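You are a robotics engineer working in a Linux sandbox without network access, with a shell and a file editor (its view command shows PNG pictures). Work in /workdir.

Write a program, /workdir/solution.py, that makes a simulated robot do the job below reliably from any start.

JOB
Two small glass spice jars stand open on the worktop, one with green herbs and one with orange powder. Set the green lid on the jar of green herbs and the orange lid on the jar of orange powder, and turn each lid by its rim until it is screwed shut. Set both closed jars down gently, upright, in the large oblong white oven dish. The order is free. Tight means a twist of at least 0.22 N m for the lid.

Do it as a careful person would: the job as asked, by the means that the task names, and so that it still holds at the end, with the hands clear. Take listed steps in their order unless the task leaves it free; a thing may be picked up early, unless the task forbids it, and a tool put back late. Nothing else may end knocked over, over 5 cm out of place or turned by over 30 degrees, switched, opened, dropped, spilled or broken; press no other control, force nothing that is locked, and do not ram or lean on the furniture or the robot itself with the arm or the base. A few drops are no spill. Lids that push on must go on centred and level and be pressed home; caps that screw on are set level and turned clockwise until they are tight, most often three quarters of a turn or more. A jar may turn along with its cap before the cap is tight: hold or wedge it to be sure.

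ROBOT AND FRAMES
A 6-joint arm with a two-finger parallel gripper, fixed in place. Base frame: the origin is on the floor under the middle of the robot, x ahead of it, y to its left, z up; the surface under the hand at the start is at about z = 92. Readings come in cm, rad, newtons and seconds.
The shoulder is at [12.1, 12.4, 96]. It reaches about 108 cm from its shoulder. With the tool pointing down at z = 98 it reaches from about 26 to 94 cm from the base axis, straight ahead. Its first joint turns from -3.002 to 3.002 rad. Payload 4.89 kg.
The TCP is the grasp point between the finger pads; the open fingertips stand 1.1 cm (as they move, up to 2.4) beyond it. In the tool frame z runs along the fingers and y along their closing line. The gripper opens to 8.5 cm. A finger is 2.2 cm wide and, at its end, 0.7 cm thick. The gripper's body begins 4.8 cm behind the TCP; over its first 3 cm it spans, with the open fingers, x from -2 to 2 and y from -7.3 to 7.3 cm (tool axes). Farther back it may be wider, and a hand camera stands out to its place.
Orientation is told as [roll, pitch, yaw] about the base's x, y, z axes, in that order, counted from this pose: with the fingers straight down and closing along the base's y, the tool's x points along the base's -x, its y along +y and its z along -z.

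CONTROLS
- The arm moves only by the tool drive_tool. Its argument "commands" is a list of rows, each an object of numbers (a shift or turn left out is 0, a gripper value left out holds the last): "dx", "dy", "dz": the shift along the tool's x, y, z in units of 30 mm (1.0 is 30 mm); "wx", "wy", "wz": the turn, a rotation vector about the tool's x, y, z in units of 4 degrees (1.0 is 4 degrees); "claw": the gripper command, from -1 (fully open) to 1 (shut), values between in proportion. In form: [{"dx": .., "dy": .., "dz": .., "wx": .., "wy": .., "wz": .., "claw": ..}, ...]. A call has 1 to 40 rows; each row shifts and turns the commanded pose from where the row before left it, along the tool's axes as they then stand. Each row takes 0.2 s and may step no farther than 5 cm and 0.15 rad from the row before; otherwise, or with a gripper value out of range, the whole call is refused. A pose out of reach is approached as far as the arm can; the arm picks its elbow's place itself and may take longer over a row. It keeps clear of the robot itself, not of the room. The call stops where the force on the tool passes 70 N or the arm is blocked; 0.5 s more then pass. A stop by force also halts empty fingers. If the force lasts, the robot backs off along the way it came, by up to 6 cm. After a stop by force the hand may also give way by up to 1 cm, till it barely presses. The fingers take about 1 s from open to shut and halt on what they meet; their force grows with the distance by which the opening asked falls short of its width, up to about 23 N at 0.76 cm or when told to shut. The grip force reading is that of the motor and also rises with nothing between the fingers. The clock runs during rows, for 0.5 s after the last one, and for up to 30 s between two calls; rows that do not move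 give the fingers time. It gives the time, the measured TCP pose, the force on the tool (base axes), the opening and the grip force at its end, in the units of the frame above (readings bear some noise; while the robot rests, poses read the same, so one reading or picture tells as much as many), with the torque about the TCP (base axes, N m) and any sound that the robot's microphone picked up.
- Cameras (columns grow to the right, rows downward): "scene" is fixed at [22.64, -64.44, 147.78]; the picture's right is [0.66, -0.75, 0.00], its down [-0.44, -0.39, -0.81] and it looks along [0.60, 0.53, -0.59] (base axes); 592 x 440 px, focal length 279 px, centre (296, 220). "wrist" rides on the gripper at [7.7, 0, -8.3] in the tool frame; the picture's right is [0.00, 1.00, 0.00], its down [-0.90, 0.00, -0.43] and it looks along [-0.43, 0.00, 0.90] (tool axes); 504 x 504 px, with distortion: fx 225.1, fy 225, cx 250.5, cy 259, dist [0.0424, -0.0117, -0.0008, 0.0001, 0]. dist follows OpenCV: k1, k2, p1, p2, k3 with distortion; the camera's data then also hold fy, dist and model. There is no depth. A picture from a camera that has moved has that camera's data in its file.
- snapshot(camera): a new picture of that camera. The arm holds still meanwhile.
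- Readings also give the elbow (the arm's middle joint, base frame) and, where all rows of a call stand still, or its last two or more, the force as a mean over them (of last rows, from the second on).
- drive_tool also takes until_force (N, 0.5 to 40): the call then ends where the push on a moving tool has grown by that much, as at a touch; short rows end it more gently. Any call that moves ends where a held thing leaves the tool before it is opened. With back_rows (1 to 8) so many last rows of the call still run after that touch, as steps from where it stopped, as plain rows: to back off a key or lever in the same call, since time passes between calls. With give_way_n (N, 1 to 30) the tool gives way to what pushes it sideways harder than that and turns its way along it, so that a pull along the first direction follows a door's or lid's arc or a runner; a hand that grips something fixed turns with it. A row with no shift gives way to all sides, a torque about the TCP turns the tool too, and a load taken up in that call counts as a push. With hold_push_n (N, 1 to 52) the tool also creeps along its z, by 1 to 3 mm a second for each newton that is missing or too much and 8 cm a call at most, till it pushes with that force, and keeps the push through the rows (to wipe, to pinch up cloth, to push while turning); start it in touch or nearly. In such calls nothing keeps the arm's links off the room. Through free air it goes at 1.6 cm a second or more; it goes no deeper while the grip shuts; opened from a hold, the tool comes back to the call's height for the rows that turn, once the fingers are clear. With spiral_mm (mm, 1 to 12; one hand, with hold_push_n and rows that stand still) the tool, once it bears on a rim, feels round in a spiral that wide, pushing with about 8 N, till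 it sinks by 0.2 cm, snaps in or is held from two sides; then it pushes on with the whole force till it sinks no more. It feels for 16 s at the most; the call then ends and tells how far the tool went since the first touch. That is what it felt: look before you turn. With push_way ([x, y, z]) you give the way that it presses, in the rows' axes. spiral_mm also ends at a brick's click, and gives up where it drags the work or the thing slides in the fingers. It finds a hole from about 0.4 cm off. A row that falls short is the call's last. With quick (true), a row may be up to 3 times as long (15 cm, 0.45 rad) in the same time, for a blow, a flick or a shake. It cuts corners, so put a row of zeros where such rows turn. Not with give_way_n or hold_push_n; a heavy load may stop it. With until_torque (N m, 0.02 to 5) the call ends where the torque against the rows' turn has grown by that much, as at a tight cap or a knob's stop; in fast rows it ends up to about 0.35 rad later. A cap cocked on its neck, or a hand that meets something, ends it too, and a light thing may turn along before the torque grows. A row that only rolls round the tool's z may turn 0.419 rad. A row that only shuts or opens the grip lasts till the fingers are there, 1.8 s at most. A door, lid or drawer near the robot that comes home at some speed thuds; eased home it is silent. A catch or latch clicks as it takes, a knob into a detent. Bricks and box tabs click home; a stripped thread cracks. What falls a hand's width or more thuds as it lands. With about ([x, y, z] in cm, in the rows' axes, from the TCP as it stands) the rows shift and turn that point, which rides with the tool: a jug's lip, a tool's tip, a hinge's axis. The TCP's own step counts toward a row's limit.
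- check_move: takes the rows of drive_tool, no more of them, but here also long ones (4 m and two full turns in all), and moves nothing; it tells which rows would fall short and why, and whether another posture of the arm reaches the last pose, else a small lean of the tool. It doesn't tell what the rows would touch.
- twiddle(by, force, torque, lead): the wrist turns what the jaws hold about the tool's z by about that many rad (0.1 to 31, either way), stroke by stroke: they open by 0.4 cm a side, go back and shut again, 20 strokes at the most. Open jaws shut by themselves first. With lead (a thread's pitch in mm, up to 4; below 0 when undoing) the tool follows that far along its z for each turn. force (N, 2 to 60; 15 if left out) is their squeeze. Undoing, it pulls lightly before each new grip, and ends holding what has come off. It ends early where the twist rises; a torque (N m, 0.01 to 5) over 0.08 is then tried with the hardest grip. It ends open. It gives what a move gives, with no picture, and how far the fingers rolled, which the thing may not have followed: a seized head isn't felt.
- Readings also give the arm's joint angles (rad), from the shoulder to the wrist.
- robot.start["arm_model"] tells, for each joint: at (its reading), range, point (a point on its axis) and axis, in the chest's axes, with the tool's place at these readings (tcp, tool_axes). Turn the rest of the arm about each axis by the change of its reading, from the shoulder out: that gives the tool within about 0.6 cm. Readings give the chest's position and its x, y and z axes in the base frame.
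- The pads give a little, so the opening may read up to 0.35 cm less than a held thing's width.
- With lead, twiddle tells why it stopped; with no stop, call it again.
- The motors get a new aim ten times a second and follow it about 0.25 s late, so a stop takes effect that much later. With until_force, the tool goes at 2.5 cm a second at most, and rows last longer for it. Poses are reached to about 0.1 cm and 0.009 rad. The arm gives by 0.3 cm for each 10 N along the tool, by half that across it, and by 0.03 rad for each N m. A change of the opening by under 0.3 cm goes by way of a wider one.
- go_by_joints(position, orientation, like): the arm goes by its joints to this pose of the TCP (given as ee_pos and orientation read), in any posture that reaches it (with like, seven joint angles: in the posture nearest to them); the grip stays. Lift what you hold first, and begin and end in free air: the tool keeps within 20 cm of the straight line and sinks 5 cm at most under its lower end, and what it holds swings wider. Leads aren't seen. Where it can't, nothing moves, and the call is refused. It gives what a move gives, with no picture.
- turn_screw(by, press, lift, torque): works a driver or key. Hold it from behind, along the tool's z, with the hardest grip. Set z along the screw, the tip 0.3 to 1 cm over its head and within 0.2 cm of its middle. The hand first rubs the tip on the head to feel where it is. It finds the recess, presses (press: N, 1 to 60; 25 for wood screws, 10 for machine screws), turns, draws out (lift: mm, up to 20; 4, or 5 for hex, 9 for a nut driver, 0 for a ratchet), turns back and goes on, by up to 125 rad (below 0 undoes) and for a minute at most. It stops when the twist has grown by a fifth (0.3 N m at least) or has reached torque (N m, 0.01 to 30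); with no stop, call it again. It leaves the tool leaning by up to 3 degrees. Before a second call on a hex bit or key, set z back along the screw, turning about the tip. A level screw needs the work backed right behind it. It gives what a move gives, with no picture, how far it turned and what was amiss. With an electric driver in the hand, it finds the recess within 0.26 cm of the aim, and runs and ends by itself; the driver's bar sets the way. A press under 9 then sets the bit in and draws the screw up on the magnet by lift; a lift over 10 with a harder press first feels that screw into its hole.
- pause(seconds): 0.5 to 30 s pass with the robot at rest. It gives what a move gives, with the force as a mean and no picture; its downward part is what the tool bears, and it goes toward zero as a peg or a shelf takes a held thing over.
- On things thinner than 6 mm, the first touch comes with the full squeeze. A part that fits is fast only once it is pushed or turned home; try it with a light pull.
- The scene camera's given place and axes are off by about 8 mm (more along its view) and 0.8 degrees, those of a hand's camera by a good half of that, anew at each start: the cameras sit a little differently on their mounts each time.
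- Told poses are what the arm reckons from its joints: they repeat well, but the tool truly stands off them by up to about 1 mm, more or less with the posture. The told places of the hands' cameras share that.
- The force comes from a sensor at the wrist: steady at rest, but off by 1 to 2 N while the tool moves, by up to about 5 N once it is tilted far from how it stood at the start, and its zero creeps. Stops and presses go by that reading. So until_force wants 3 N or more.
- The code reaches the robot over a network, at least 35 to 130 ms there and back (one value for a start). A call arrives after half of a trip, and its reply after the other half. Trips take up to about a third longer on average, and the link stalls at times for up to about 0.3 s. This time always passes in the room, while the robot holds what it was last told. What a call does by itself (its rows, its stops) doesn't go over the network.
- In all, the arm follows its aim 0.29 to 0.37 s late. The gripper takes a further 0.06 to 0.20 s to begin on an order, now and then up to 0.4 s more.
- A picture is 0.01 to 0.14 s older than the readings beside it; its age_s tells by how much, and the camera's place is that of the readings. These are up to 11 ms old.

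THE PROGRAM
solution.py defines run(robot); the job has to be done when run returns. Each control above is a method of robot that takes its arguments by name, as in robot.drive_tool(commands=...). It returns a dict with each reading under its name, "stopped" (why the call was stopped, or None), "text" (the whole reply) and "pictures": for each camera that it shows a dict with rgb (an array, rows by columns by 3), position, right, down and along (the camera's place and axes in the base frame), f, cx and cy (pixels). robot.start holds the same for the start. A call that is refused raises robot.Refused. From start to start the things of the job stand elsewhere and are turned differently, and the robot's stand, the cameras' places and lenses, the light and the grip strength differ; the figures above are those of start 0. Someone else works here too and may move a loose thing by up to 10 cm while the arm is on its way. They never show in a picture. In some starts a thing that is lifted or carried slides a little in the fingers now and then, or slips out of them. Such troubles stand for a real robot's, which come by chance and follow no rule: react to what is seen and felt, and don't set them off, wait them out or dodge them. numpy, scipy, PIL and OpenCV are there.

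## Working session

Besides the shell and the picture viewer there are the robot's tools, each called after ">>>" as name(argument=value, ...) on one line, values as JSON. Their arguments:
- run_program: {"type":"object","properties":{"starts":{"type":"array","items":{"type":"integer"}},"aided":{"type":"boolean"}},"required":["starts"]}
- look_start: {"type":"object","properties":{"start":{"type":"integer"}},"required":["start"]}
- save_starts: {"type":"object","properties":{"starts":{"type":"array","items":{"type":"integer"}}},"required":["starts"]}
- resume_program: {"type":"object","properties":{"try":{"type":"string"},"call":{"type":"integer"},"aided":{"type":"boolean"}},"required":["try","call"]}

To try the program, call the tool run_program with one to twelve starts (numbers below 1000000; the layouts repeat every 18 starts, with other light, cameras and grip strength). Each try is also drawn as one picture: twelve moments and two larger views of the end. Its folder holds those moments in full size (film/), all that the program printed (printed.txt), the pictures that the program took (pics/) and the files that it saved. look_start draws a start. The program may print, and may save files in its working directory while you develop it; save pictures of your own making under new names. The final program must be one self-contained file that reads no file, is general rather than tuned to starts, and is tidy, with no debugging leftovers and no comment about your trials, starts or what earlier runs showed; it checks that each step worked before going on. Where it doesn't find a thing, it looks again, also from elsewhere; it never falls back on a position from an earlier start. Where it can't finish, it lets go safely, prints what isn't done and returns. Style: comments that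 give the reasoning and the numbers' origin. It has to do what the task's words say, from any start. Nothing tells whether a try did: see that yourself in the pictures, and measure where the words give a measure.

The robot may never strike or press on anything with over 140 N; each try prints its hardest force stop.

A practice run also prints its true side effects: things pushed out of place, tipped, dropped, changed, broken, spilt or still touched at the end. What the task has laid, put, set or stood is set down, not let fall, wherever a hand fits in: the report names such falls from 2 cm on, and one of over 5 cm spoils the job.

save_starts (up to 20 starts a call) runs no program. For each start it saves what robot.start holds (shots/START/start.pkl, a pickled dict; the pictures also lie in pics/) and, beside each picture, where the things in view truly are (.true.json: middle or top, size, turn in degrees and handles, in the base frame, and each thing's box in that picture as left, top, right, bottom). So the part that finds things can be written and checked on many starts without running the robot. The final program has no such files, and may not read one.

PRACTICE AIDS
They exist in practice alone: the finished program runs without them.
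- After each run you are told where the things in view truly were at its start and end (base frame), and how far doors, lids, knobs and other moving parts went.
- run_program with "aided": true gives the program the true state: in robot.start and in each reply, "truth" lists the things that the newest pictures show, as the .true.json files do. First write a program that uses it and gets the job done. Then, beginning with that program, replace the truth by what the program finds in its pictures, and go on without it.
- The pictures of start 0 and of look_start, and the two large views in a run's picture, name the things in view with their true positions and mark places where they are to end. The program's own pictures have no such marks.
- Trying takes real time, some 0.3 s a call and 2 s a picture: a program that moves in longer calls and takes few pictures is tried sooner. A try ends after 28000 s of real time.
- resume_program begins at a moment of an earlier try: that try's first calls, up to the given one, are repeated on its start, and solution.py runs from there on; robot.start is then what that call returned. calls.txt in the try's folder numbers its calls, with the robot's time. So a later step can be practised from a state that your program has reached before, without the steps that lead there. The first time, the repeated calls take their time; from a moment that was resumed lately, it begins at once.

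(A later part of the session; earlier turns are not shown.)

>>> run_program(starts=[39,40,47,48,49,50,51,52,53], aided=true)

```text
start 39: the program ran to its end; ended at 548 s after 310 calls; force stops 0; side effects: none; picture: runs/039_start39/film.png
truly, at the start (base frame, cm): spice jar middle [91.6, -24.2, 97.0], turned -151.0 degrees; spice jar middle [73.1, -18.5, 97.0], turned -172.0 degrees; oven dish middle [52.2, -51.0, 95.0], turned -1.0 degrees
truly, at the end (base frame, cm): spice jar middle [50.5, -52.8, 97.6], turned 69.0 degrees; spice jar middle [57.0, -52.7, 97.6], turned -136.0 degrees; oven dish middle [51.7, -52.8, 95.0], turned 2.0 degrees; lid middle [57.0, -52.7, 102.1], turned 0.0 degrees; lid middle [50.5, -52.8, 102.1], turned -73.0 degrees; sweet pepper tuna can ring pull middle [88.1, -63.9, 100.4], turned to -0.0 degrees (shut 0.0, open 95.0); sweet pepper tuna can lid middle [88.9, -64.2, 100.2], turned -51.0 degrees; ring-pull sweet pepper tuna can middle [88.9, -64.2, 98.4], turned -51.0 degrees; ring-pull hot pepper tuna can middle [88.9, -64.2, 94.1], turned -47.0 degrees; unsalted corn tuna can ring pull middle [94.5, -68.1, 96.1], turned to -0.0 degrees (shut 0.0, open 95.0)
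truly, parts that move: sweet pepper tuna can ring pull turns from 0 (shut) to 95 (open) degrees: -0 at the start, -0 to -0 on the way, -0 at the end; cutlery drawer slides from 0 (shut) to 400 (open) mm: 0 at the start, 0 to 0 on the way, 0 at the end; unsalted corn tuna can ring pull turns from 0 (shut) to 95 (open) degrees: -0 at the start, -0 to -0 on the way, -0 at the end; towel drawer slides from 0 (shut) to 400 (open) mm: 0 at the start, 0 to 0 on the way, 0 at the end
[o 259 False G20]
[o 258 True G20]
[g 256 False G20]
[g 259 True G20]
The jar of orange powder is done.
The jar of green herbs is done.

start 40: the program ran to its end; ended at 1284 s after 771 calls; force stops 0; side effects: spice jar tipped; spice jar was dropped, not set down; spice jar was let fall 6 cm into its place; picture: runs/039_start40/film.png
truly, at the start (base frame, cm): spice jar middle [70.4, -18.4, 97.0], turned -140.0 degrees; spice jar middle [68.2, -5.1, 97.0], turned -79.0 degrees; oven dish middle [55.4, -29.9, 95.0], turned -33.0 degrees
truly, at the end (base frame, cm): spice jar middle [51.1, -27.1, 97.6], turned -8.0 degrees; spice jar middle [62.0, -8.1, 94.1], turned 112.0 degrees; oven dish middle [55.4, -29.9, 95.0], turned -33.0 degrees; lid middle [51.1, -27.1, 102.1], turned -83.0 degrees; lid middle [57.9, -9.6, 94.1], turned -69.0 degrees; sweet pepper tuna can ring pull middle [81.0, -56.8, 100.4], turned to -0.0 degrees (shut 0.0, open 95.0); sweet pepper tuna can lid middle [81.8, -57.1, 100.2], turned -51.0 degrees; ring-pull sweet pepper tuna can middle [81.8, -57.1, 98.4], turned -51.0 degrees; measuring jug middle [94.9, -29.6, 98.3], turned -51.0 degrees
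truly, parts that move: sweet pepper tuna can ring pull turns from 0 (shut) to 95 (open) degrees: -0 at the start, -0 to -0 on the way, -0 at the end; unsalted corn tuna can ring pull turns from 0 (shut) to 95 (open) degrees: -0 at the start, -0 to -0 on the way, -0 at the end
[o 260 True G33]
Trying again: the jar of orange powder slipped out of the fingers.
Trying again: the jar of orange powder does not stay where it was seen.
Trying again: the jar of orange powder does not stay where it was seen.
Trying again: the jar of orange powder could not be set upright.
Trying again: the jar of orange powder could not be set upright.
Trying again: the jar of orange powder could not be set upright.
Trying again: the jar of orange powder could not be set upright.
Trying again: the jar of orange powder slipped out of the fingers.
[g 260 True G32]
The jar of orange powder is NOT DONE: it does not stand in the dish.
The jar of green herbs is done.

start 47: the program ran to its end; ended at 255 s after 155 calls; force stops 0; side effects: none; picture: runs/039_start47/film.png
truly, at the start (base frame, cm): spice jar middle [84.4, -18.1, 97.0], turned -26.0 degrees; spice jar middle [59.4, -9.6, 97.0], turned 29.0 degrees; oven dish middle [67.2, -44.4, 95.0], turned -167.0 degrees; lid middle [68.6, 6.4, 92.9], turned -45.0 degrees
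truly, at the end (base frame, cm): spice jar middle [84.6, -18.2, 97.0], turned -29.0 degrees; spice jar middle [71.8, -43.4, 97.6], turned 177.0 degrees; oven dish middle [67.2, -44.4, 95.0], turned -167.0 degrees; lid middle [71.8, -43.4, 102.1], turned 110.0 degrees; sweet pepper tuna can ring pull middle [84.5, -60.3, 100.4], turned to -0.0 degrees (shut 0.0, open 95.0); sweet pepper tuna can lid middle [85.4, -60.6, 100.2], turned -51.0 degrees; ring-pull sweet pepper tuna can middle [85.4, -60.6, 98.4], turned -51.0 degrees; ring-pull hot pepper tuna can middle [85.4, -60.7, 94.1], turned -47.0 degrees; lid middle [84.5, -17.8, 102.1], turned -164.0 degrees; unsalted corn tuna can lid middle [91.8, -64.8, 95.9], turned -49.0 degrees; measuring jug middle [98.4, -33.2, 98.3], turned -51.0 degrees; ring-pull unsalted corn tuna can middle [91.8, -64.8, 94.1], turned -49.0 degrees; grey bowl middle [101.3, -54.6, 94.8], turned -45.0 degrees
truly, parts that move: sweet pepper tuna can ring pull turns from 0 (shut) to 95 (open) degrees: -0 at the start, -0 to -0 on the way, -0 at the end; unsalted corn tuna can ring pull turns from 0 (shut) to 95 (open) degrees: -0 at the start, -0 to -0 on the way, -0 at the end
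[o 263 True G44]
Giving up on the jar of green herbs: the green lid does not screw down.
The jar of orange powder is done.
The jar of green herbs is NOT DONE: its lid is not screwed on; its lid was not felt to take 0.22 N m; it does not stand in the dish.

start 48: the program ran to its end; ended at 447 s after 266 calls; force stops 0; side effects: none; picture: runs/039_start48/film.png
truly, at the start (base frame, cm): spice jar middle [79.6, -16.7, 97.0], turned -41.0 degrees; spice jar middle [65.3, -9.9, 97.0], turned 177.0 degrees; oven dish middle [63.9, -49.1, 95.0], turned 109.0 degrees
truly, at the end (base frame, cm): spice jar middle [65.7, -53.9, 97.6], turned 82.0 degrees; spice jar middle [62.4, -44.5, 97.6], turned 64.0 degrees; oven dish middle [64.1, -49.1, 95.0], turned 109.0 degrees; lid middle [65.7, -53.9, 102.1], turned -167.0 degrees; lid middle [62.4, -44.5, 102.1], turned -138.0 degrees; sweet pepper tuna can ring pull middle [91.6, -60.3, 100.4], turned to -0.0 degrees (shut 0.0, open 95.0); sweet pepper tuna can lid middle [92.4, -60.6, 100.2], turned -51.0 degrees; ring-pull sweet pepper tuna can middle [92.4, -60.6, 98.4], turned -51.0 degrees; ring-pull hot pepper tuna can middle [92.5, -60.7, 94.1], turned -47.0 degrees; unsalted corn tuna can ring pull middle [98.0, -64.5, 96.1], turned to -0.0 degrees (shut 0.0, open 95.0); unsalted corn tuna can lid middle [98.8, -64.8, 95.9], turned -49.0 degrees
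truly, parts that move: sweet pepper tuna can ring pull turns from 0 (shut) to 95 (open) degrees: -0 at the start, -0 to -0 on the way, -0 at the end; unsalted corn tuna can ring pull turns from 0 (shut) to 95 (open) degrees: -0 at the start, -0 to -0 on the way, -0 at the end
[o 258 True G27]
Trying again: the jar of orange powder slipped out of the fingers.
[o 261 True G28]
[g 260 True G27]
The jar of orange powder is done.
The jar of green herbs is done.

start 49: the program ran to its end; ended at 339 s after 185 calls; force stops 0; side effects: none; picture: runs/039_start49/film.png
truly, at the start (base frame, cm): spice jar middle [84.7, -34.0, 97.0], turned 24.0 degrees; spice jar middle [76.6, -16.3, 97.0], turned 33.0 degrees; oven dish middle [53.2, -54.7, 95.0], turned -95.0 degrees; lid middle [68.6, -0.7, 92.9], turned -45.0 degrees
truly, at the end (base frame, cm): spice jar middle [52.7, -59.6, 97.6], turned 159.0 degrees; spice jar middle [53.4, -50.5, 97.6], turned 177.0 degrees; oven dish middle [53.2, -54.7, 95.0], turned -95.0 degrees; lid middle [53.4, -50.5, 102.1], turned 108.0 degrees; lid middle [52.7, -59.6, 102.1], turned 93.0 degrees; sweet pepper tuna can ring pull middle [84.5, -67.4, 100.4], turned to -0.0 degrees (shut 0.0, open 95.0); sweet pepper tuna can lid middle [85.4, -67.7, 100.2], turned -51.0 degrees; ring-pull sweet pepper tuna can middle [85.4, -67.7, 98.4], turned -51.0 degrees; ring-pull hot pepper tuna can middle [85.4, -67.8, 94.1], turned -47.0 degrees
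truly, parts that move: sweet pepper tuna can ring pull turns from 0 (shut) to 95 (open) degrees: -0 at the start, -0 to -0 on the way, -0 at the end; unsalted corn tuna can ring pull turns from 0 (shut) to 95 (open) degrees: -0 at the start, -0 to -0 on the way, -0 at the end
[o 263 True G37]
[g 261 True G37]
The jar of orange powder is done.
The jar of green herbs is done.

start 50: the program ran to its end; ended at 518 s after 299 calls; force stops 0; side effects: none; picture: runs/039_start50/film.png
truly, at the start (base frame, cm): spice jar middle [85.0, -22.3, 97.0], turned -150.0 degrees; spice jar middle [72.1, -8.5, 97.0], turned 64.0 degrees; oven dish middle [64.2, -43.8, 95.0], turned -80.0 degrees
truly, at the end (base frame, cm): spice jar middle [63.9, -48.6, 97.6], turned 40.0 degrees; spice jar middle [62.4, -38.9, 97.6], turned -91.0 degrees; oven dish middle [63.0, -43.7, 95.0], turned -79.0 degrees; lid middle [62.4, -38.9, 102.1], turned 175.0 degrees; lid middle [63.9, -48.6, 102.1], turned -32.0 degrees; sweet pepper tuna can ring pull middle [84.5, -60.3, 100.4], turned to -0.0 degrees (shut 0.0, open 95.0); sweet pepper tuna can lid middle [85.4, -60.6, 100.2], turned -51.0 degrees; ring-pull sweet pepper tuna can middle [85.4, -60.6, 98.4], turned -51.0 degrees; ring-pull hot pepper tuna can middle [85.4, -60.7, 94.1], turned -47.0 degrees; unsalted corn tuna can ring pull middle [90.9, -64.5, 96.1], turned to -0.0 degrees (shut 0.0, open 95.0); unsalted corn tuna can lid middle [91.8, -64.8, 95.9], turned -49.0 degrees; measuring jug middle [98.4, -33.2, 98.3], turned -51.0 degrees; ring-pull unsalted corn tuna can middle [91.8, -64.8, 94.1], turned -49.0 degrees
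truly, parts that move: sweet pepper tuna can ring pull turns from 0 (shut) to 95 (open) degrees: -0 at the start, -0 to -0 on the way, -0 at the end; cutlery drawer slides from 0 (shut) to 400 (open) mm: 0 at the start, 0 to 0 on the way, 0 at the end; unsalted corn tuna can ring pull turns from 0 (shut) to 95 (open) degrees: -0 at the start, -0 to -0 on the way, -0 at the end; towel drawer slides from 0 (shut) to 400 (open) mm: 0 at the start, 0 to 0 on the way, 0 at the end
[o 257 True G25]
[o 259 True G24]
[g 257 True G25]
[g 260 True G25]
The jar of orange powder is done.
The jar of green herbs is done.

start 51: the program ran to its end; ended at 341 s after 189 calls; force stops 0; side effects: none; picture: runs/039_start51/film.png
truly, at the start (base frame, cm): spice jar middle [84.8, -26.2, 97.0], turned 125.0 degrees; spice jar middle [74.1, -22.6, 97.0], turned 90.0 degrees; oven dish middle [57.5, -47.0, 95.0], turned 5.0 degrees; lid middle [68.6, -0.7, 92.9], turned -45.0 degrees
truly, at the end (base frame, cm): spice jar middle [52.4, -47.6, 97.6], turned -123.0 degrees; spice jar middle [62.5, -46.8, 97.6], turned -125.0 degrees; oven dish middle [57.5, -47.0, 95.0], turned 5.0 degrees; lid middle [62.5, -46.8, 102.1], turned 107.0 degrees; lid middle [52.4, -47.6, 102.1], turned 60.0 degrees; sweet pepper tuna can ring pull middle [84.5, -67.4, 100.4], turned to -0.0 degrees (shut 0.0, open 95.0); sweet pepper tuna can lid middle [85.3, -67.8, 100.2], turned -51.0 degrees; ring-pull sweet pepper tuna can middle [85.3, -67.8, 98.4], turned -51.0 degrees; ring-pull hot pepper tuna can middle [85.4, -67.8, 94.1], turned -47.0 degrees
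truly, parts that move: sweet pepper tuna can ring pull turns from 0 (shut) to 95 (open) degrees: -0 at the start, -0 to -0 on the way, -0 at the end
[o 262 True G42]
[g 265 True G41]
The jar of orange powder is done.
The jar of green herbs is done.

start 52: the program ran to its end; ended at 361 s after 201 calls; force stops 0; side effects: none; picture: runs/039_start52/film.png
truly, at the start (base frame, cm): spice jar middle [91.5, -21.6, 97.0], turned 110.0 degrees; spice jar middle [75.2, -17.3, 97.0], turned -129.0 degrees; oven dish middle [54.4, -38.4, 95.0], turned -54.0 degrees; lid middle [72.1, 2.8, 92.9], turned -45.0 degrees
truly, at the end (base frame, cm): spice jar middle [57.3, -42.2, 97.6], turned -116.0 degrees; spice jar middle [51.3, -34.4, 97.6], turned 14.0 degrees; oven dish middle [54.4, -38.4, 95.0], turned -54.0 degrees; lid middle [57.3, -42.2, 102.1], turned -154.0 degrees; lid middle [51.3, -34.4, 102.1], turned 107.0 degrees
truly, parts that move: sweet pepper tuna can ring pull turns from 0 (shut) to 95 (open) degrees: -0 at the start, -0 to -0 on the way, -0 at the end
[o 262 True G31]
[g 261 True G31]
The jar of orange powder is done.
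The jar of green herbs is done.

start 53: the program ran to its end; ended at 463 s after 282 calls; force stops 0; side effects: none; picture: runs/039_start53/film.png
truly, at the start (base frame, cm): spice jar middle [82.0, -20.0, 97.0], turned -179.0 degrees; spice jar middle [77.6, -11.6, 97.0], turned 99.0 degrees; oven dish middle [54.2, -44.8, 95.0], turned -88.0 degrees
truly, at the end (base frame, cm): spice jar middle [52.9, -49.8, 97.6], turned -99.0 degrees; spice jar middle [52.8, -39.8, 97.6], turned -49.0 degrees; oven dish middle [52.9, -44.5, 95.0], turned -87.0 degrees; lid middle [52.8, -39.8, 102.1], turned -173.0 degrees; lid middle [52.9, -49.8, 102.1], turned 167.0 degrees; sweet pepper tuna can ring pull middle [88.0, -56.8, 100.4], turned to -0.0 degrees (shut 0.0, open 95.0); sweet pepper tuna can lid middle [88.9, -57.1, 100.2], turned -51.0 degrees; ring-pull sweet pepper tuna can middle [88.9, -57.1, 98.4], turned -51.0 degrees
truly, parts that move: sweet pepper tuna can ring pull turns from 0 (shut) to 95 (open) degrees: -0 at the start, -0 to -0 on the way, -0 at the end; unsalted corn tuna can ring pull turns from 0 (shut) to 95 (open) degrees: -0 at the start, -0 to -0 on the way, -0 at the end
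[o 260 True G27]
[o 262 True G27]
[g 263 True G27]
[g 263 True G27]
The jar of orange powder is done.
The jar of green herbs is done.
```

```bash
cd /workdir; wc -l src.py; sed -n 1,460p src.py
```

```text
1338 src.py
"""Screw the lids on two spice jars and stand both jars in the oven dish.

The hand camera surveys the worktop, and the wood grain in its pictures corrects its mount.
Each thing is looked at again from close by before it is touched. A lid is seated by touch, run
down and tightened while the hand presses the jar on the worktop; where that holds too little,
the jar is braced on the dish as well. What slips from the fingers is found and set upright.

Units are cm, rad, N and N m, in the base frame unless a comment says otherwise.
"""
import itertools
from dataclasses import dataclass, field, replace

import cv2
import numpy as np
from scipy import ndimage
from scipy.optimize import least_squares, minimize
from scipy.spatial import cKDTree
from scipy.spatial.transform import Rotation

UP = np.array([0.0, 0.0, 1.0])
ANY_WAY, LEVEL_WAYS = np.eye(3), np.eye(3)[:2]

# ---- The things, as measured ---------------------------------------------------------------
TABLE = 92.0
LID_RADIUS, LID_HEIGHT = 1.95, 1.8
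JAR_RADIUS, JAR_HEIGHT = 2.15, 10.0
FILL_LEVEL = 6.5        # above the foot: here the contents show all round, over the label
BORE_RADIUS = 1.4       # the disc of contents that is seen through the neck
SEATED = 9.8            # above the foot: the middle of a lid that rests on the thread's start
CLOSED = 9.5            # the same after three quarters of a turn
PITCH = 0.4
JAR_WEIGHT = 1.5
DISH_HALF = np.array([15.25, 11.0])     # outside of the rim, without the handles
DISH_HANDLE = 17.5
DISH_RIM, DISH_FLOOR = TABLE + 6.0, TABLE + 0.6
CLUTTER_TOP = TABLE + 13.0              # what isn't recognised is taken to be as tall as a jug
CLUTTER_OVERHANG = 5.0                  # and to have a handle that stands out over its foot

# Colours as directions in the plane of log(R/G) and log(G/B), counted from the worktop's own
# colour so that the light's cast drops out: from and to in degrees, and the least strength.
TINTS = {'orange lid': (25, 60, 0.33), 'orange powder': (60, 92, 0.35),
         'green herbs': (95, 132, 0.2), 'green lid': (132, 185, 0.26)}

# ---- The robot, from its description and arm_model -----------------------------------------
SHOULDER = np.array([6.0, 0.0, 96.0])   # on the first joint's axis
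SIDE_OFFSET, WRIST_LINK, TOOL_LENGTH = 13.3, 10.0, 24.2
SPAN = 81.0             # upper arm and forearm make 81.7; the elbow is to stay a little bent
WORK_SPAN = 79.5        # more bend where the hand has to press and turn
ROLL_LIMIT = 2.95       # the last joint ends at 3.05
WOUND_BACK = -2.6       # from here one clockwise stroke gives over three quarters of a turn
CAMERA_ARM = 7.7        # the hand camera stands this far out along the tool's x
FULL_OPENING = 8.5
TIP, PAD_HALF = 2.26, 1.1   # fingertips beyond the TCP at a jar's width; half a pad's width
PINCH = 1.3             # things are held this far beyond the TCP, near the pads' ends
TOUCH = 4.0             # twice what the force reading is off by while the tool moves

TIGHT = 0.22
PROOF = TIGHT + 0.035   # a stop by torque goes by the reading's peaks, which stand out this far
MAX_PUSH = 42.0         # holds a jar against 0.29 N m; more would only strain the thread
STRONG_GRIP = 27.0      # from this grip force on, the push alone holds it against PROOF


class Setback(Exception):
    """A step didn't work; the scene is looked at anew and the step is tried again."""


class Stuck(Exception):
    """There is no point in trying this jar again."""


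# ============================================================================================
# Geometry
# ============================================================================================

def unit(vector):
    return vector / np.linalg.norm(vector)


def heading(angle):
    """Level unit vectors at these angles about the vertical."""
    return np.stack([np.cos(angle), np.sin(angle), np.zeros_like(angle)], -1)


def at_height(point, z):
    return np.array([point[0], point[1], z])


def level_distance(a, b):
    return np.linalg.norm((a - b)[..., :2], axis=-1)


def bearing(point):
    return np.arctan2(point[1] - SHOULDER[1], point[0] - SHOULDER[0])


def wrap(angle):
    return (angle + np.pi) % (2 * np.pi) - np.pi


def grid(middle, reach, cell):
    """A level square of points round middle, indexed by x and y."""
    steps = np.arange(-reach, reach + cell / 2, cell)
    x, y = np.meshgrid(steps, steps, indexing='ij')
    return middle + np.stack([x, y, np.zeros_like(x)], -1)


def cylinder(centre, axis, radius, height, rings=2, count=48):
    """Points on rings of a cylinder, from end to end."""
    across = unit(np.cross(axis, np.eye(3)[np.argmin(np.abs(axis))]))
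    turn = np.linspace(0, 2 * np.pi, count, endpoint=False)[:, None]
    ring = radius * (np.cos(turn) * across + np.sin(turn) * np.cross(axis, across))
    return np.concatenate([centre + ring + s * axis
                           for s in np.linspace(-height / 2, height / 2, rings)])


@dataclass(frozen=True, eq=False)
class Pose:
    """A pose of the TCP with a level closing line. The yaw isn't wrapped, so that it also tells
    how far the wrist is wound. A lean below 0 points the fingers along the yaw's heading."""
    position: np.ndarray
    yaw: float
    lean: float = 0.0

    @property
    def axes(self):
        return tool_axes([0.0, self.lean, self.yaw])

    def at(self, z):
        return replace(self, position=at_height(self.position, z))

    def shifted(self, shift):
        return replace(self, position=self.position + shift)

    def line_to(self, goal, step, turn):
        """Poses up to goal, at most step and turn apart."""
        shift, spin, tip = goal.position - self.position, goal.yaw - self.yaw, goal.lean - self.lean
        count = int(np.ceil(max(np.linalg.norm(shift) / step, np.hypot(spin, tip) / turn, 1)))
        return [Pose(self.position + s * shift, self.yaw + s * spin, self.lean + s * tip)
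                for s in np.arange(1, count + 1) / count]

    def posture(self):
        """The span from shoulder to wrist, the last joint's angle and the two wrist housings."""
        axes = self.axes
        wrist = self.position - TOOL_LENGTH * axes[:, 2]
        radius = max(level_distance(wrist, SHOULDER), SIDE_OFFSET)
        swing = bearing(wrist) - np.arcsin(SIDE_OFFSET / radius)
        side = heading(swing + np.pi / 2)
        link = unit(np.cross(axes[:, 2], side))
        knuckle = wrist - WRIST_LINK * link
        forearm_end = knuckle - SIDE_OFFSET * side
        roll = np.arctan2(link @ axes[:, 1], -link @ axes[:, 0])
        roll += 2 * np.pi * round((swing - self.yaw - roll) / (2 * np.pi))
        return np.linalg.norm(forearm_end - SHOULDER), roll, [knuckle, forearm_end]

    def reachable(self, span=SPAN):
        needed, roll, _ = self.posture()
        return needed <= span and abs(roll) <= ROLL_LIMIT

    def pulled_in(self):
        """This pose, drawn toward the robot as far as the arm's length asks."""
        pose = self
        while pose.posture()[0] > SPAN and level_distance(pose.position, SHOULDER) > 30:
            pose = pose.shifted(-0.25 * heading(bearing(pose.position)))
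        return pose


def tool_axes(orientation):
    return Rotation.from_euler('xyz', orientation).as_matrix() * [-1, 1, -1]


def yaw_for_roll(point, roll):
    """The yaw at which an upright tool over point has its last joint at roll."""
    return bearing(point) - np.arcsin(SIDE_OFFSET / level_distance(point, SHOULDER)) - roll


def all_yaws(point):
    return yaw_for_roll(point, np.linspace(-2.8, 2.8, 29))


@dataclass(eq=False)
class Thing:
    """A lid or a jar. Its axis points to its top; its tint shows best at mark along that axis."""
    name: str
    tint: str
    radius: float
    height: float
    mark: float
    centre: np.ndarray = None
    axis: np.ndarray = field(default_factory=UP.copy)
    fallen: bool = False    # it has slipped, and where and how it lies is still to be seen

    @property
    def spot(self):
        return self.centre + self.mark * self.axis

    @property
    def tilt(self):
        return np.arccos(np.clip(self.axis[2], -1, 1))

    @property
    def half_extent(self):
        """How far it reaches above and below its centre."""
        return self.height / 2 * abs(self.axis[2]) + self.radius * np.sin(self.tilt)

    def settle(self):
        """At rest on a level surface its axis is either upright or level."""
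        self.axis = unit(self.axis * (UP if abs(self.axis[2]) > 0.7 else 1 - UP))

    def points(self):
        return cylinder(self.centre, self.axis, self.radius, self.height,
                        int(self.height) + 2, 16)


class Lid(Thing):
    def __init__(self, colour):
        super().__init__(f'{colour} lid', f'{colour} lid', LID_RADIUS, LID_HEIGHT, 0.0)
        self.top_known = True   # after a fall it isn't known which side is up


class Jar(Thing):
    def __init__(self, contents, lid):
        super().__init__(f'jar of {contents}', contents, JAR_RADIUS, JAR_HEIGHT,
                         FILL_LEVEL - JAR_HEIGHT / 2)
        self.contents, self.lid = contents, lid
        self.lidded = False     # its lid rests on it
        self.turned = 0.0       # how far the lid has been turned since
        self.closed = False     # the thread has bitten
        self.tightened = False  # all that can be done to tighten it has been done
        self.tight = False      # and the lid was felt to take the torque
        self.placed = False     # it was set down in the dish, and didn't fall into it

    def add_lid(self):
        """From now on jar and lid are one thing, which is known by the lid's colour."""
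        self.lidded, self.tint = True, self.lid.tint
        self.centre = self.centre + (CLOSED + LID_HEIGHT / 2 - self.height) / 2 * UP
        self.height = CLOSED + LID_HEIGHT / 2
        self.mark = CLOSED - self.height / 2


@dataclass(eq=False)
class Dish:
    """The oven dish; u runs along it and v across it."""
    centre: np.ndarray
    angle: float

    def world(self, uv, z):
        uv = np.asarray(uv, float)
        return (at_height(self.centre, z) + uv[..., :1] * heading(self.angle)
                + uv[..., 1:] * heading(self.angle + np.pi / 2))

    def local(self, points):
        return (points - self.centre) @ heading(self.angle + np.array([0, np.pi / 2])).T

    def covers(self, points, margin=0.0):
        return np.all(np.abs(self.local(points)) < DISH_HALF + margin, -1)

    def points(self):
        """Its walls, which flare by 1.5 cm from the floor to the rim, and its handles."""
        uv = grid(np.zeros(3), DISH_HANDLE, 0.5)[..., :2].reshape(-1, 2)
        inside = np.min(DISH_HALF - np.abs(uv), 1)
        wall = uv[(inside >= -0.25) & (inside < 1.1)]
        handles = uv[(np.abs(uv[:, 0]) > DISH_HALF[0]) & (np.abs(uv[:, 1]) < 7)]
        return np.concatenate([self.world(wall, z) for z in np.arange(DISH_RIM, TABLE, -1.5)]
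                              + [self.world(handles, DISH_RIM)])


# ============================================================================================
# Seeing
# ============================================================================================

class View:
    """A picture of the hand camera. mount is shared by all views: the shift and the rotation
    vector, in the camera's axes, by which the camera truly stands off its told place."""

    def __init__(self, picture, mount):
        self.mount = mount
        self.told_place = np.array(picture['position'], float)
        self.told_axes = np.array([picture[key] for key in ('right', 'down', 'along')], float).T
        self.focal = np.array([picture['f'], picture['fy']])
        self.middle = np.array([picture['cx'], picture['cy']]) - 0.5    # to pixel centres
        self.distortion = picture['dist']
        # Logarithms make shade and exposure an offset; the 10 tames the grain of dark pixels.
        rgb = cv2.GaussianBlur(np.asarray(picture['rgb'], np.float32), (0, 0), 0.7)
        self.log = np.log(rgb + 10)
        self.bright = self.log.mean(2)
        self.chroma = -np.diff(self.log, axis=2)
        self.clear = np.ones_like(self.bright)
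        self.balance(grid(at_height(self.told_place, TABLE), 20, 1))

    def balance(self, table_points):
        """Count brightness and colour from the worktop's, and mask the hand, which is black."""
        seen = table_points[self.sample(self.clear, table_points) > 0.99]
        if len(seen) > 50:
            self.bright -= np.median(self.sample(self.bright, seen))
            self.chroma -= np.median(self.sample(self.chroma, seen), 0)
        black = (self.bright < -0.75) & (np.linalg.norm(self.chroma, axis=2) < 0.33)
        labels, _ = ndimage.label(ndimage.binary_opening(black, np.ones((3, 3))))
        hand = black & np.isin(labels, labels[-2][labels[-2] > 0])     # it enters from below
        self.clear = 1 - cv2.dilate(np.float32(hand), np.ones((7, 7)))

    def hide(self, points):
        cv2.fillConvexPoly(self.clear, cv2.convexHull(np.int32(self.project(points))), 0)

    def camera(self, mount=None):
        mount = self.mount if mount is None else mount
        return (self.told_place + self.told_axes @ mount[:3],
                self.told_axes @ Rotation.from_rotvec(mount[3:]).as_matrix())

    def project(self, points):
        place, axes = self.camera()
        local = (points - place) @ axes
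        x, y = (local[..., i] / np.maximum(local[..., 2], 0.01) for i in (0, 1))
        k1, k2, p1, p2, _ = self.distortion
        r2 = np.minimum(x * x + y * y, 3.0)     # the polynomial holds within the picture only
        scale = 1 + k1 * r2 + k2 * r2 * r2
        bent = np.stack([x * scale + 2 * p1 * x * y + p2 * (r2 + 2 * x * x),
                         y * scale + 2 * p2 * x * y + p1 * (r2 + 2 * y * y)], -1)
        return np.clip(bent * self.focal + self.middle, -2000, 2000)

    def sample(self, image, points):
        """The image's values where these points appear, 0 outside of it."""
        pixels = np.float32(self.project(points))
        if pixels.ndim == 2:
            return self.sample(image, points[None])[0]
        return cv2.remap(image, pixels, None, cv2.INTER_LINEAR)

    def mask(self, tint):
        low, high, strength = TINTS[tint]
        angle = np.degrees(np.arctan2(self.chroma[..., 1], self.chroma[..., 0])) % 360
        mask = ((angle >= low) & (angle < high) & (self.bright > -1.3)
                & (np.linalg.norm(self.chroma, axis=2) > strength))
        return np.float32(ndimage.binary_fill_holes(mask))     # glare may bleach a lid's top

    def grain(self, plane):
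        """The fine texture on a grid of the worktop, 0 where the hand is in the way."""
        flat = self.sample(self.bright, plane)
        seen = cv2.erode(self.sample(self.clear, plane), np.ones((11, 11))) > 0.99
        return seen * (cv2.GaussianBlur(flat, (0, 0), 0.7) - cv2.GaussianBlur(flat, (0, 0), 3))


# All that the hand can look at, in cells of about one pixel's size from survey height.
MAP_MIDDLE, MAP_REACH, MAP_CELL = np.array([50.0, -15.0, TABLE]), 75, 0.25
MAP = grid(MAP_MIDDLE, MAP_REACH, MAP_CELL)
CELLS = MAP[::4, ::4]


def calibrate(views, mount):
    """Correct mount in place, till the worktop's grain falls on the same spots in all views."""
    probes = np.float32(np.mgrid[10:len(MAP) - 10:10, 10:len(MAP) - 10:10].reshape(2, -1).T)

    def rays(view, cells):
        place, axes = view.camera()
        return view, (MAP[0, 0] + MAP_CELL * np.c_[cells[:, ::-1], np.zeros(len(cells))]
                      - place) @ axes

    def landing(view, directions, guess):
        place, axes = view.camera(guess)
        directions = directions @ axes.T
        return place[:2] + directions[:, :2] * (TABLE - place[2]) / directions[:, 2:]

    # The told mount may be off by 2 cm between two views; a second round works within 0.5 cm.
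    for levels, slack in ((1, 8), (0, 2)):
        grains = [np.uint8(np.clip(128 + 800 * view.grain(MAP), 0, 255)) for view in views]
        matches = []
        for i, j in itertools.combinations(range(len(views)), 2):
            flow = dict(winSize=(19, 19), maxLevel=levels, minEigThreshold=1e-3)
            there, found, _ = cv2.calcOpticalFlowPyrLK(grains[i], grains[j], probes, None, **flow)
            back, returned, _ = cv2.calcOpticalFlowPyrLK(grains[j], grains[i], there, None, **flow)
            good = ((found & returned)[:, 0] > 0) & (np.linalg.norm(back - probes, axis=1) < 0.3)
            good &= np.linalg.norm(there - probes, axis=1) < slack
            matches.append((rays(views[i], probes[good]), rays(views[j], there[good])))
        mount[:] = least_squares(
            lambda guess: np.concatenate([(landing(*a, guess) - landing(*b, guess)).ravel()
                                          for a, b in matches] + [0.1 * guess]),
            mount, loss='cauchy', f_scale=0.06, x_scale=[1, 1, 1, 0.02, 0.02, 0.02]).x


def bare_worktop(views):
    """Two masks on MAP, in 1 cm cells: where the views agree on a grain of the colour of wood,
    and where at least two of them have a free sight."""
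    grains = [np.clip(view.grain(MAP), -0.04, 0.04) for view in views]
    power = [cv2.blur(grain * grain, (11, 11)) for grain in grains]
    agreement, pairs = np.zeros((2, *MAP.shape[:2]))
    for i, j in itertools.combinations(range(len(views)), 2):
        both = (grains[i] != 0) & (grains[j] != 0)
        agreement += both * (cv2.blur(grains[i] * grains[j], (11, 11))
                             / np.sqrt(np.abs(power[i] * power[j]) + 1e-12))
        pairs += both
    matched = cv2.blur(agreement, (7, 7)) > 0.3 * cv2.blur(pairs, (7, 7)) + 1e-6
    # White and grey things have a fifth less red to their blue than the wood has.
    warmth = sum(view.sample(view.chroma.sum(2) * view.clear, MAP) for view in views)
    seen = sum(view.sample(view.clear, MAP) for view in views)
    wooden = cv2.blur(warmth / np.maximum(seen, 1), (9, 9)) > -0.14
    bare = ndimage.binary_opening(matched & wooden, np.ones((7, 7)))
    return bare[::4, ::4], pairs[::4, ::4] > 0


def vote(views, tint, around, reach, levels):
    """Where a patch of this tint and of a lid's size lies within reach of around, at one of the
    levels, by the agreement of the views; None if there is none."""
    masks = [view.mask(tint) * view.clear for view in views]
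    planes = np.array([grid(at_height(around, z), reach, 0.4) for z in levels])
    scores = []
    for plane in planes:
        hits = sum(view.sample(mask, plane) for view, mask in zip(views, masks))
        seen = sum(view.sample(view.clear, plane) for view in views)
        share = hits / np.maximum(seen, (len(views) + 1) // 2)
        # A 2.8 cm square less a 9 cm one: a bowl of the same colour scores nothing.
        scores.append(cv2.blur(share, (7, 7)) - cv2.blur(share, (23, 23)))
    scores = np.array(scores) * (level_distance(planes, SHOULDER) < 102)    # the arm's reach
    if scores.max() < 0.25:
        return None
    labels, _ = ndimage.label(scores > 0.8 * scores.max())
    return planes[labels == labels.flat[scores.argmax()]].mean(0)


def fit_lid(views, tint, centre, axis, leeway, tilt_leeway=0.0):
    """Fit a lid's outline to the patch of its tint in each view. The rows of leeway are the shifts
    by which the centre may stray. Gives the centre, the axis and the misfit in pixels."""
    directions = heading(np.linspace(0, 2 * np.pi, 24, endpoint=False))[:, :2].T

    def rims(middle, top):      # it is a little tapered, and its top edge is rounded
        return np.concatenate([cylinder(middle + level * top, top, radius, 0, 1)
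                               for level, radius in ((-0.9, 1.92), (0.7, 1.88), (0.9, 1.7))])

    outlines = []
    for view in views:
        labels, _ = ndimage.label(ndimage.binary_opening(view.mask(tint), np.ones((2, 2))))
        expected = np.zeros(labels.shape, np.uint8)
        cv2.fillConvexPoly(expected, cv2.convexHull(np.int32(view.project(rims(centre, axis)))), 1)
        overlap = np.bincount(labels[expected > 0], minlength=2)[1:]
        if overlap.max() > 0.1 * expected.sum():
            pixels = np.argwhere(labels == overlap.argmax() + 1)[:, ::-1]
            outlines.append((view, (pixels @ directions).max(0) + 0.3))
    if not outlines:
        return centre, axis, np.inf

    def placed(change):
        return centre + change[3:] @ leeway, unit(axis + change[:3] * tilt_leeway)

    def misses(change):
        points = rims(*placed(change))
        return np.concatenate([(view.project(points) @ directions).max(0) - extent
                               for view, extent in outlines])

    change = np.zeros(3 + len(leeway))
    for tolerance in (4.0, 1.0):    # the second round disregards what is hidden or merged
        change = least_squares(lambda c: np.r_[tolerance * np.arctan(misses(c) / tolerance), c],
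                               change).x
    return *placed(change), np.median(np.abs(misses(change)))


def fit_bore(view, tint, spot):
    """The middle of the contents' disc, seen from above through the neck; None if not round."""
    low, high, _ = TINTS[tint]
    strength = view.chroma @ np.float32(heading(np.radians(low + high) / 2)[:2])
    spokes = heading(np.linspace(0, 2 * np.pi, 48, endpoint=False))
    radii = np.arange(0.4, 2.2, 0.02)
    for _ in range(4):
        profiles = view.sample(strength, spot + spokes[:, None] * radii[:, None])
```

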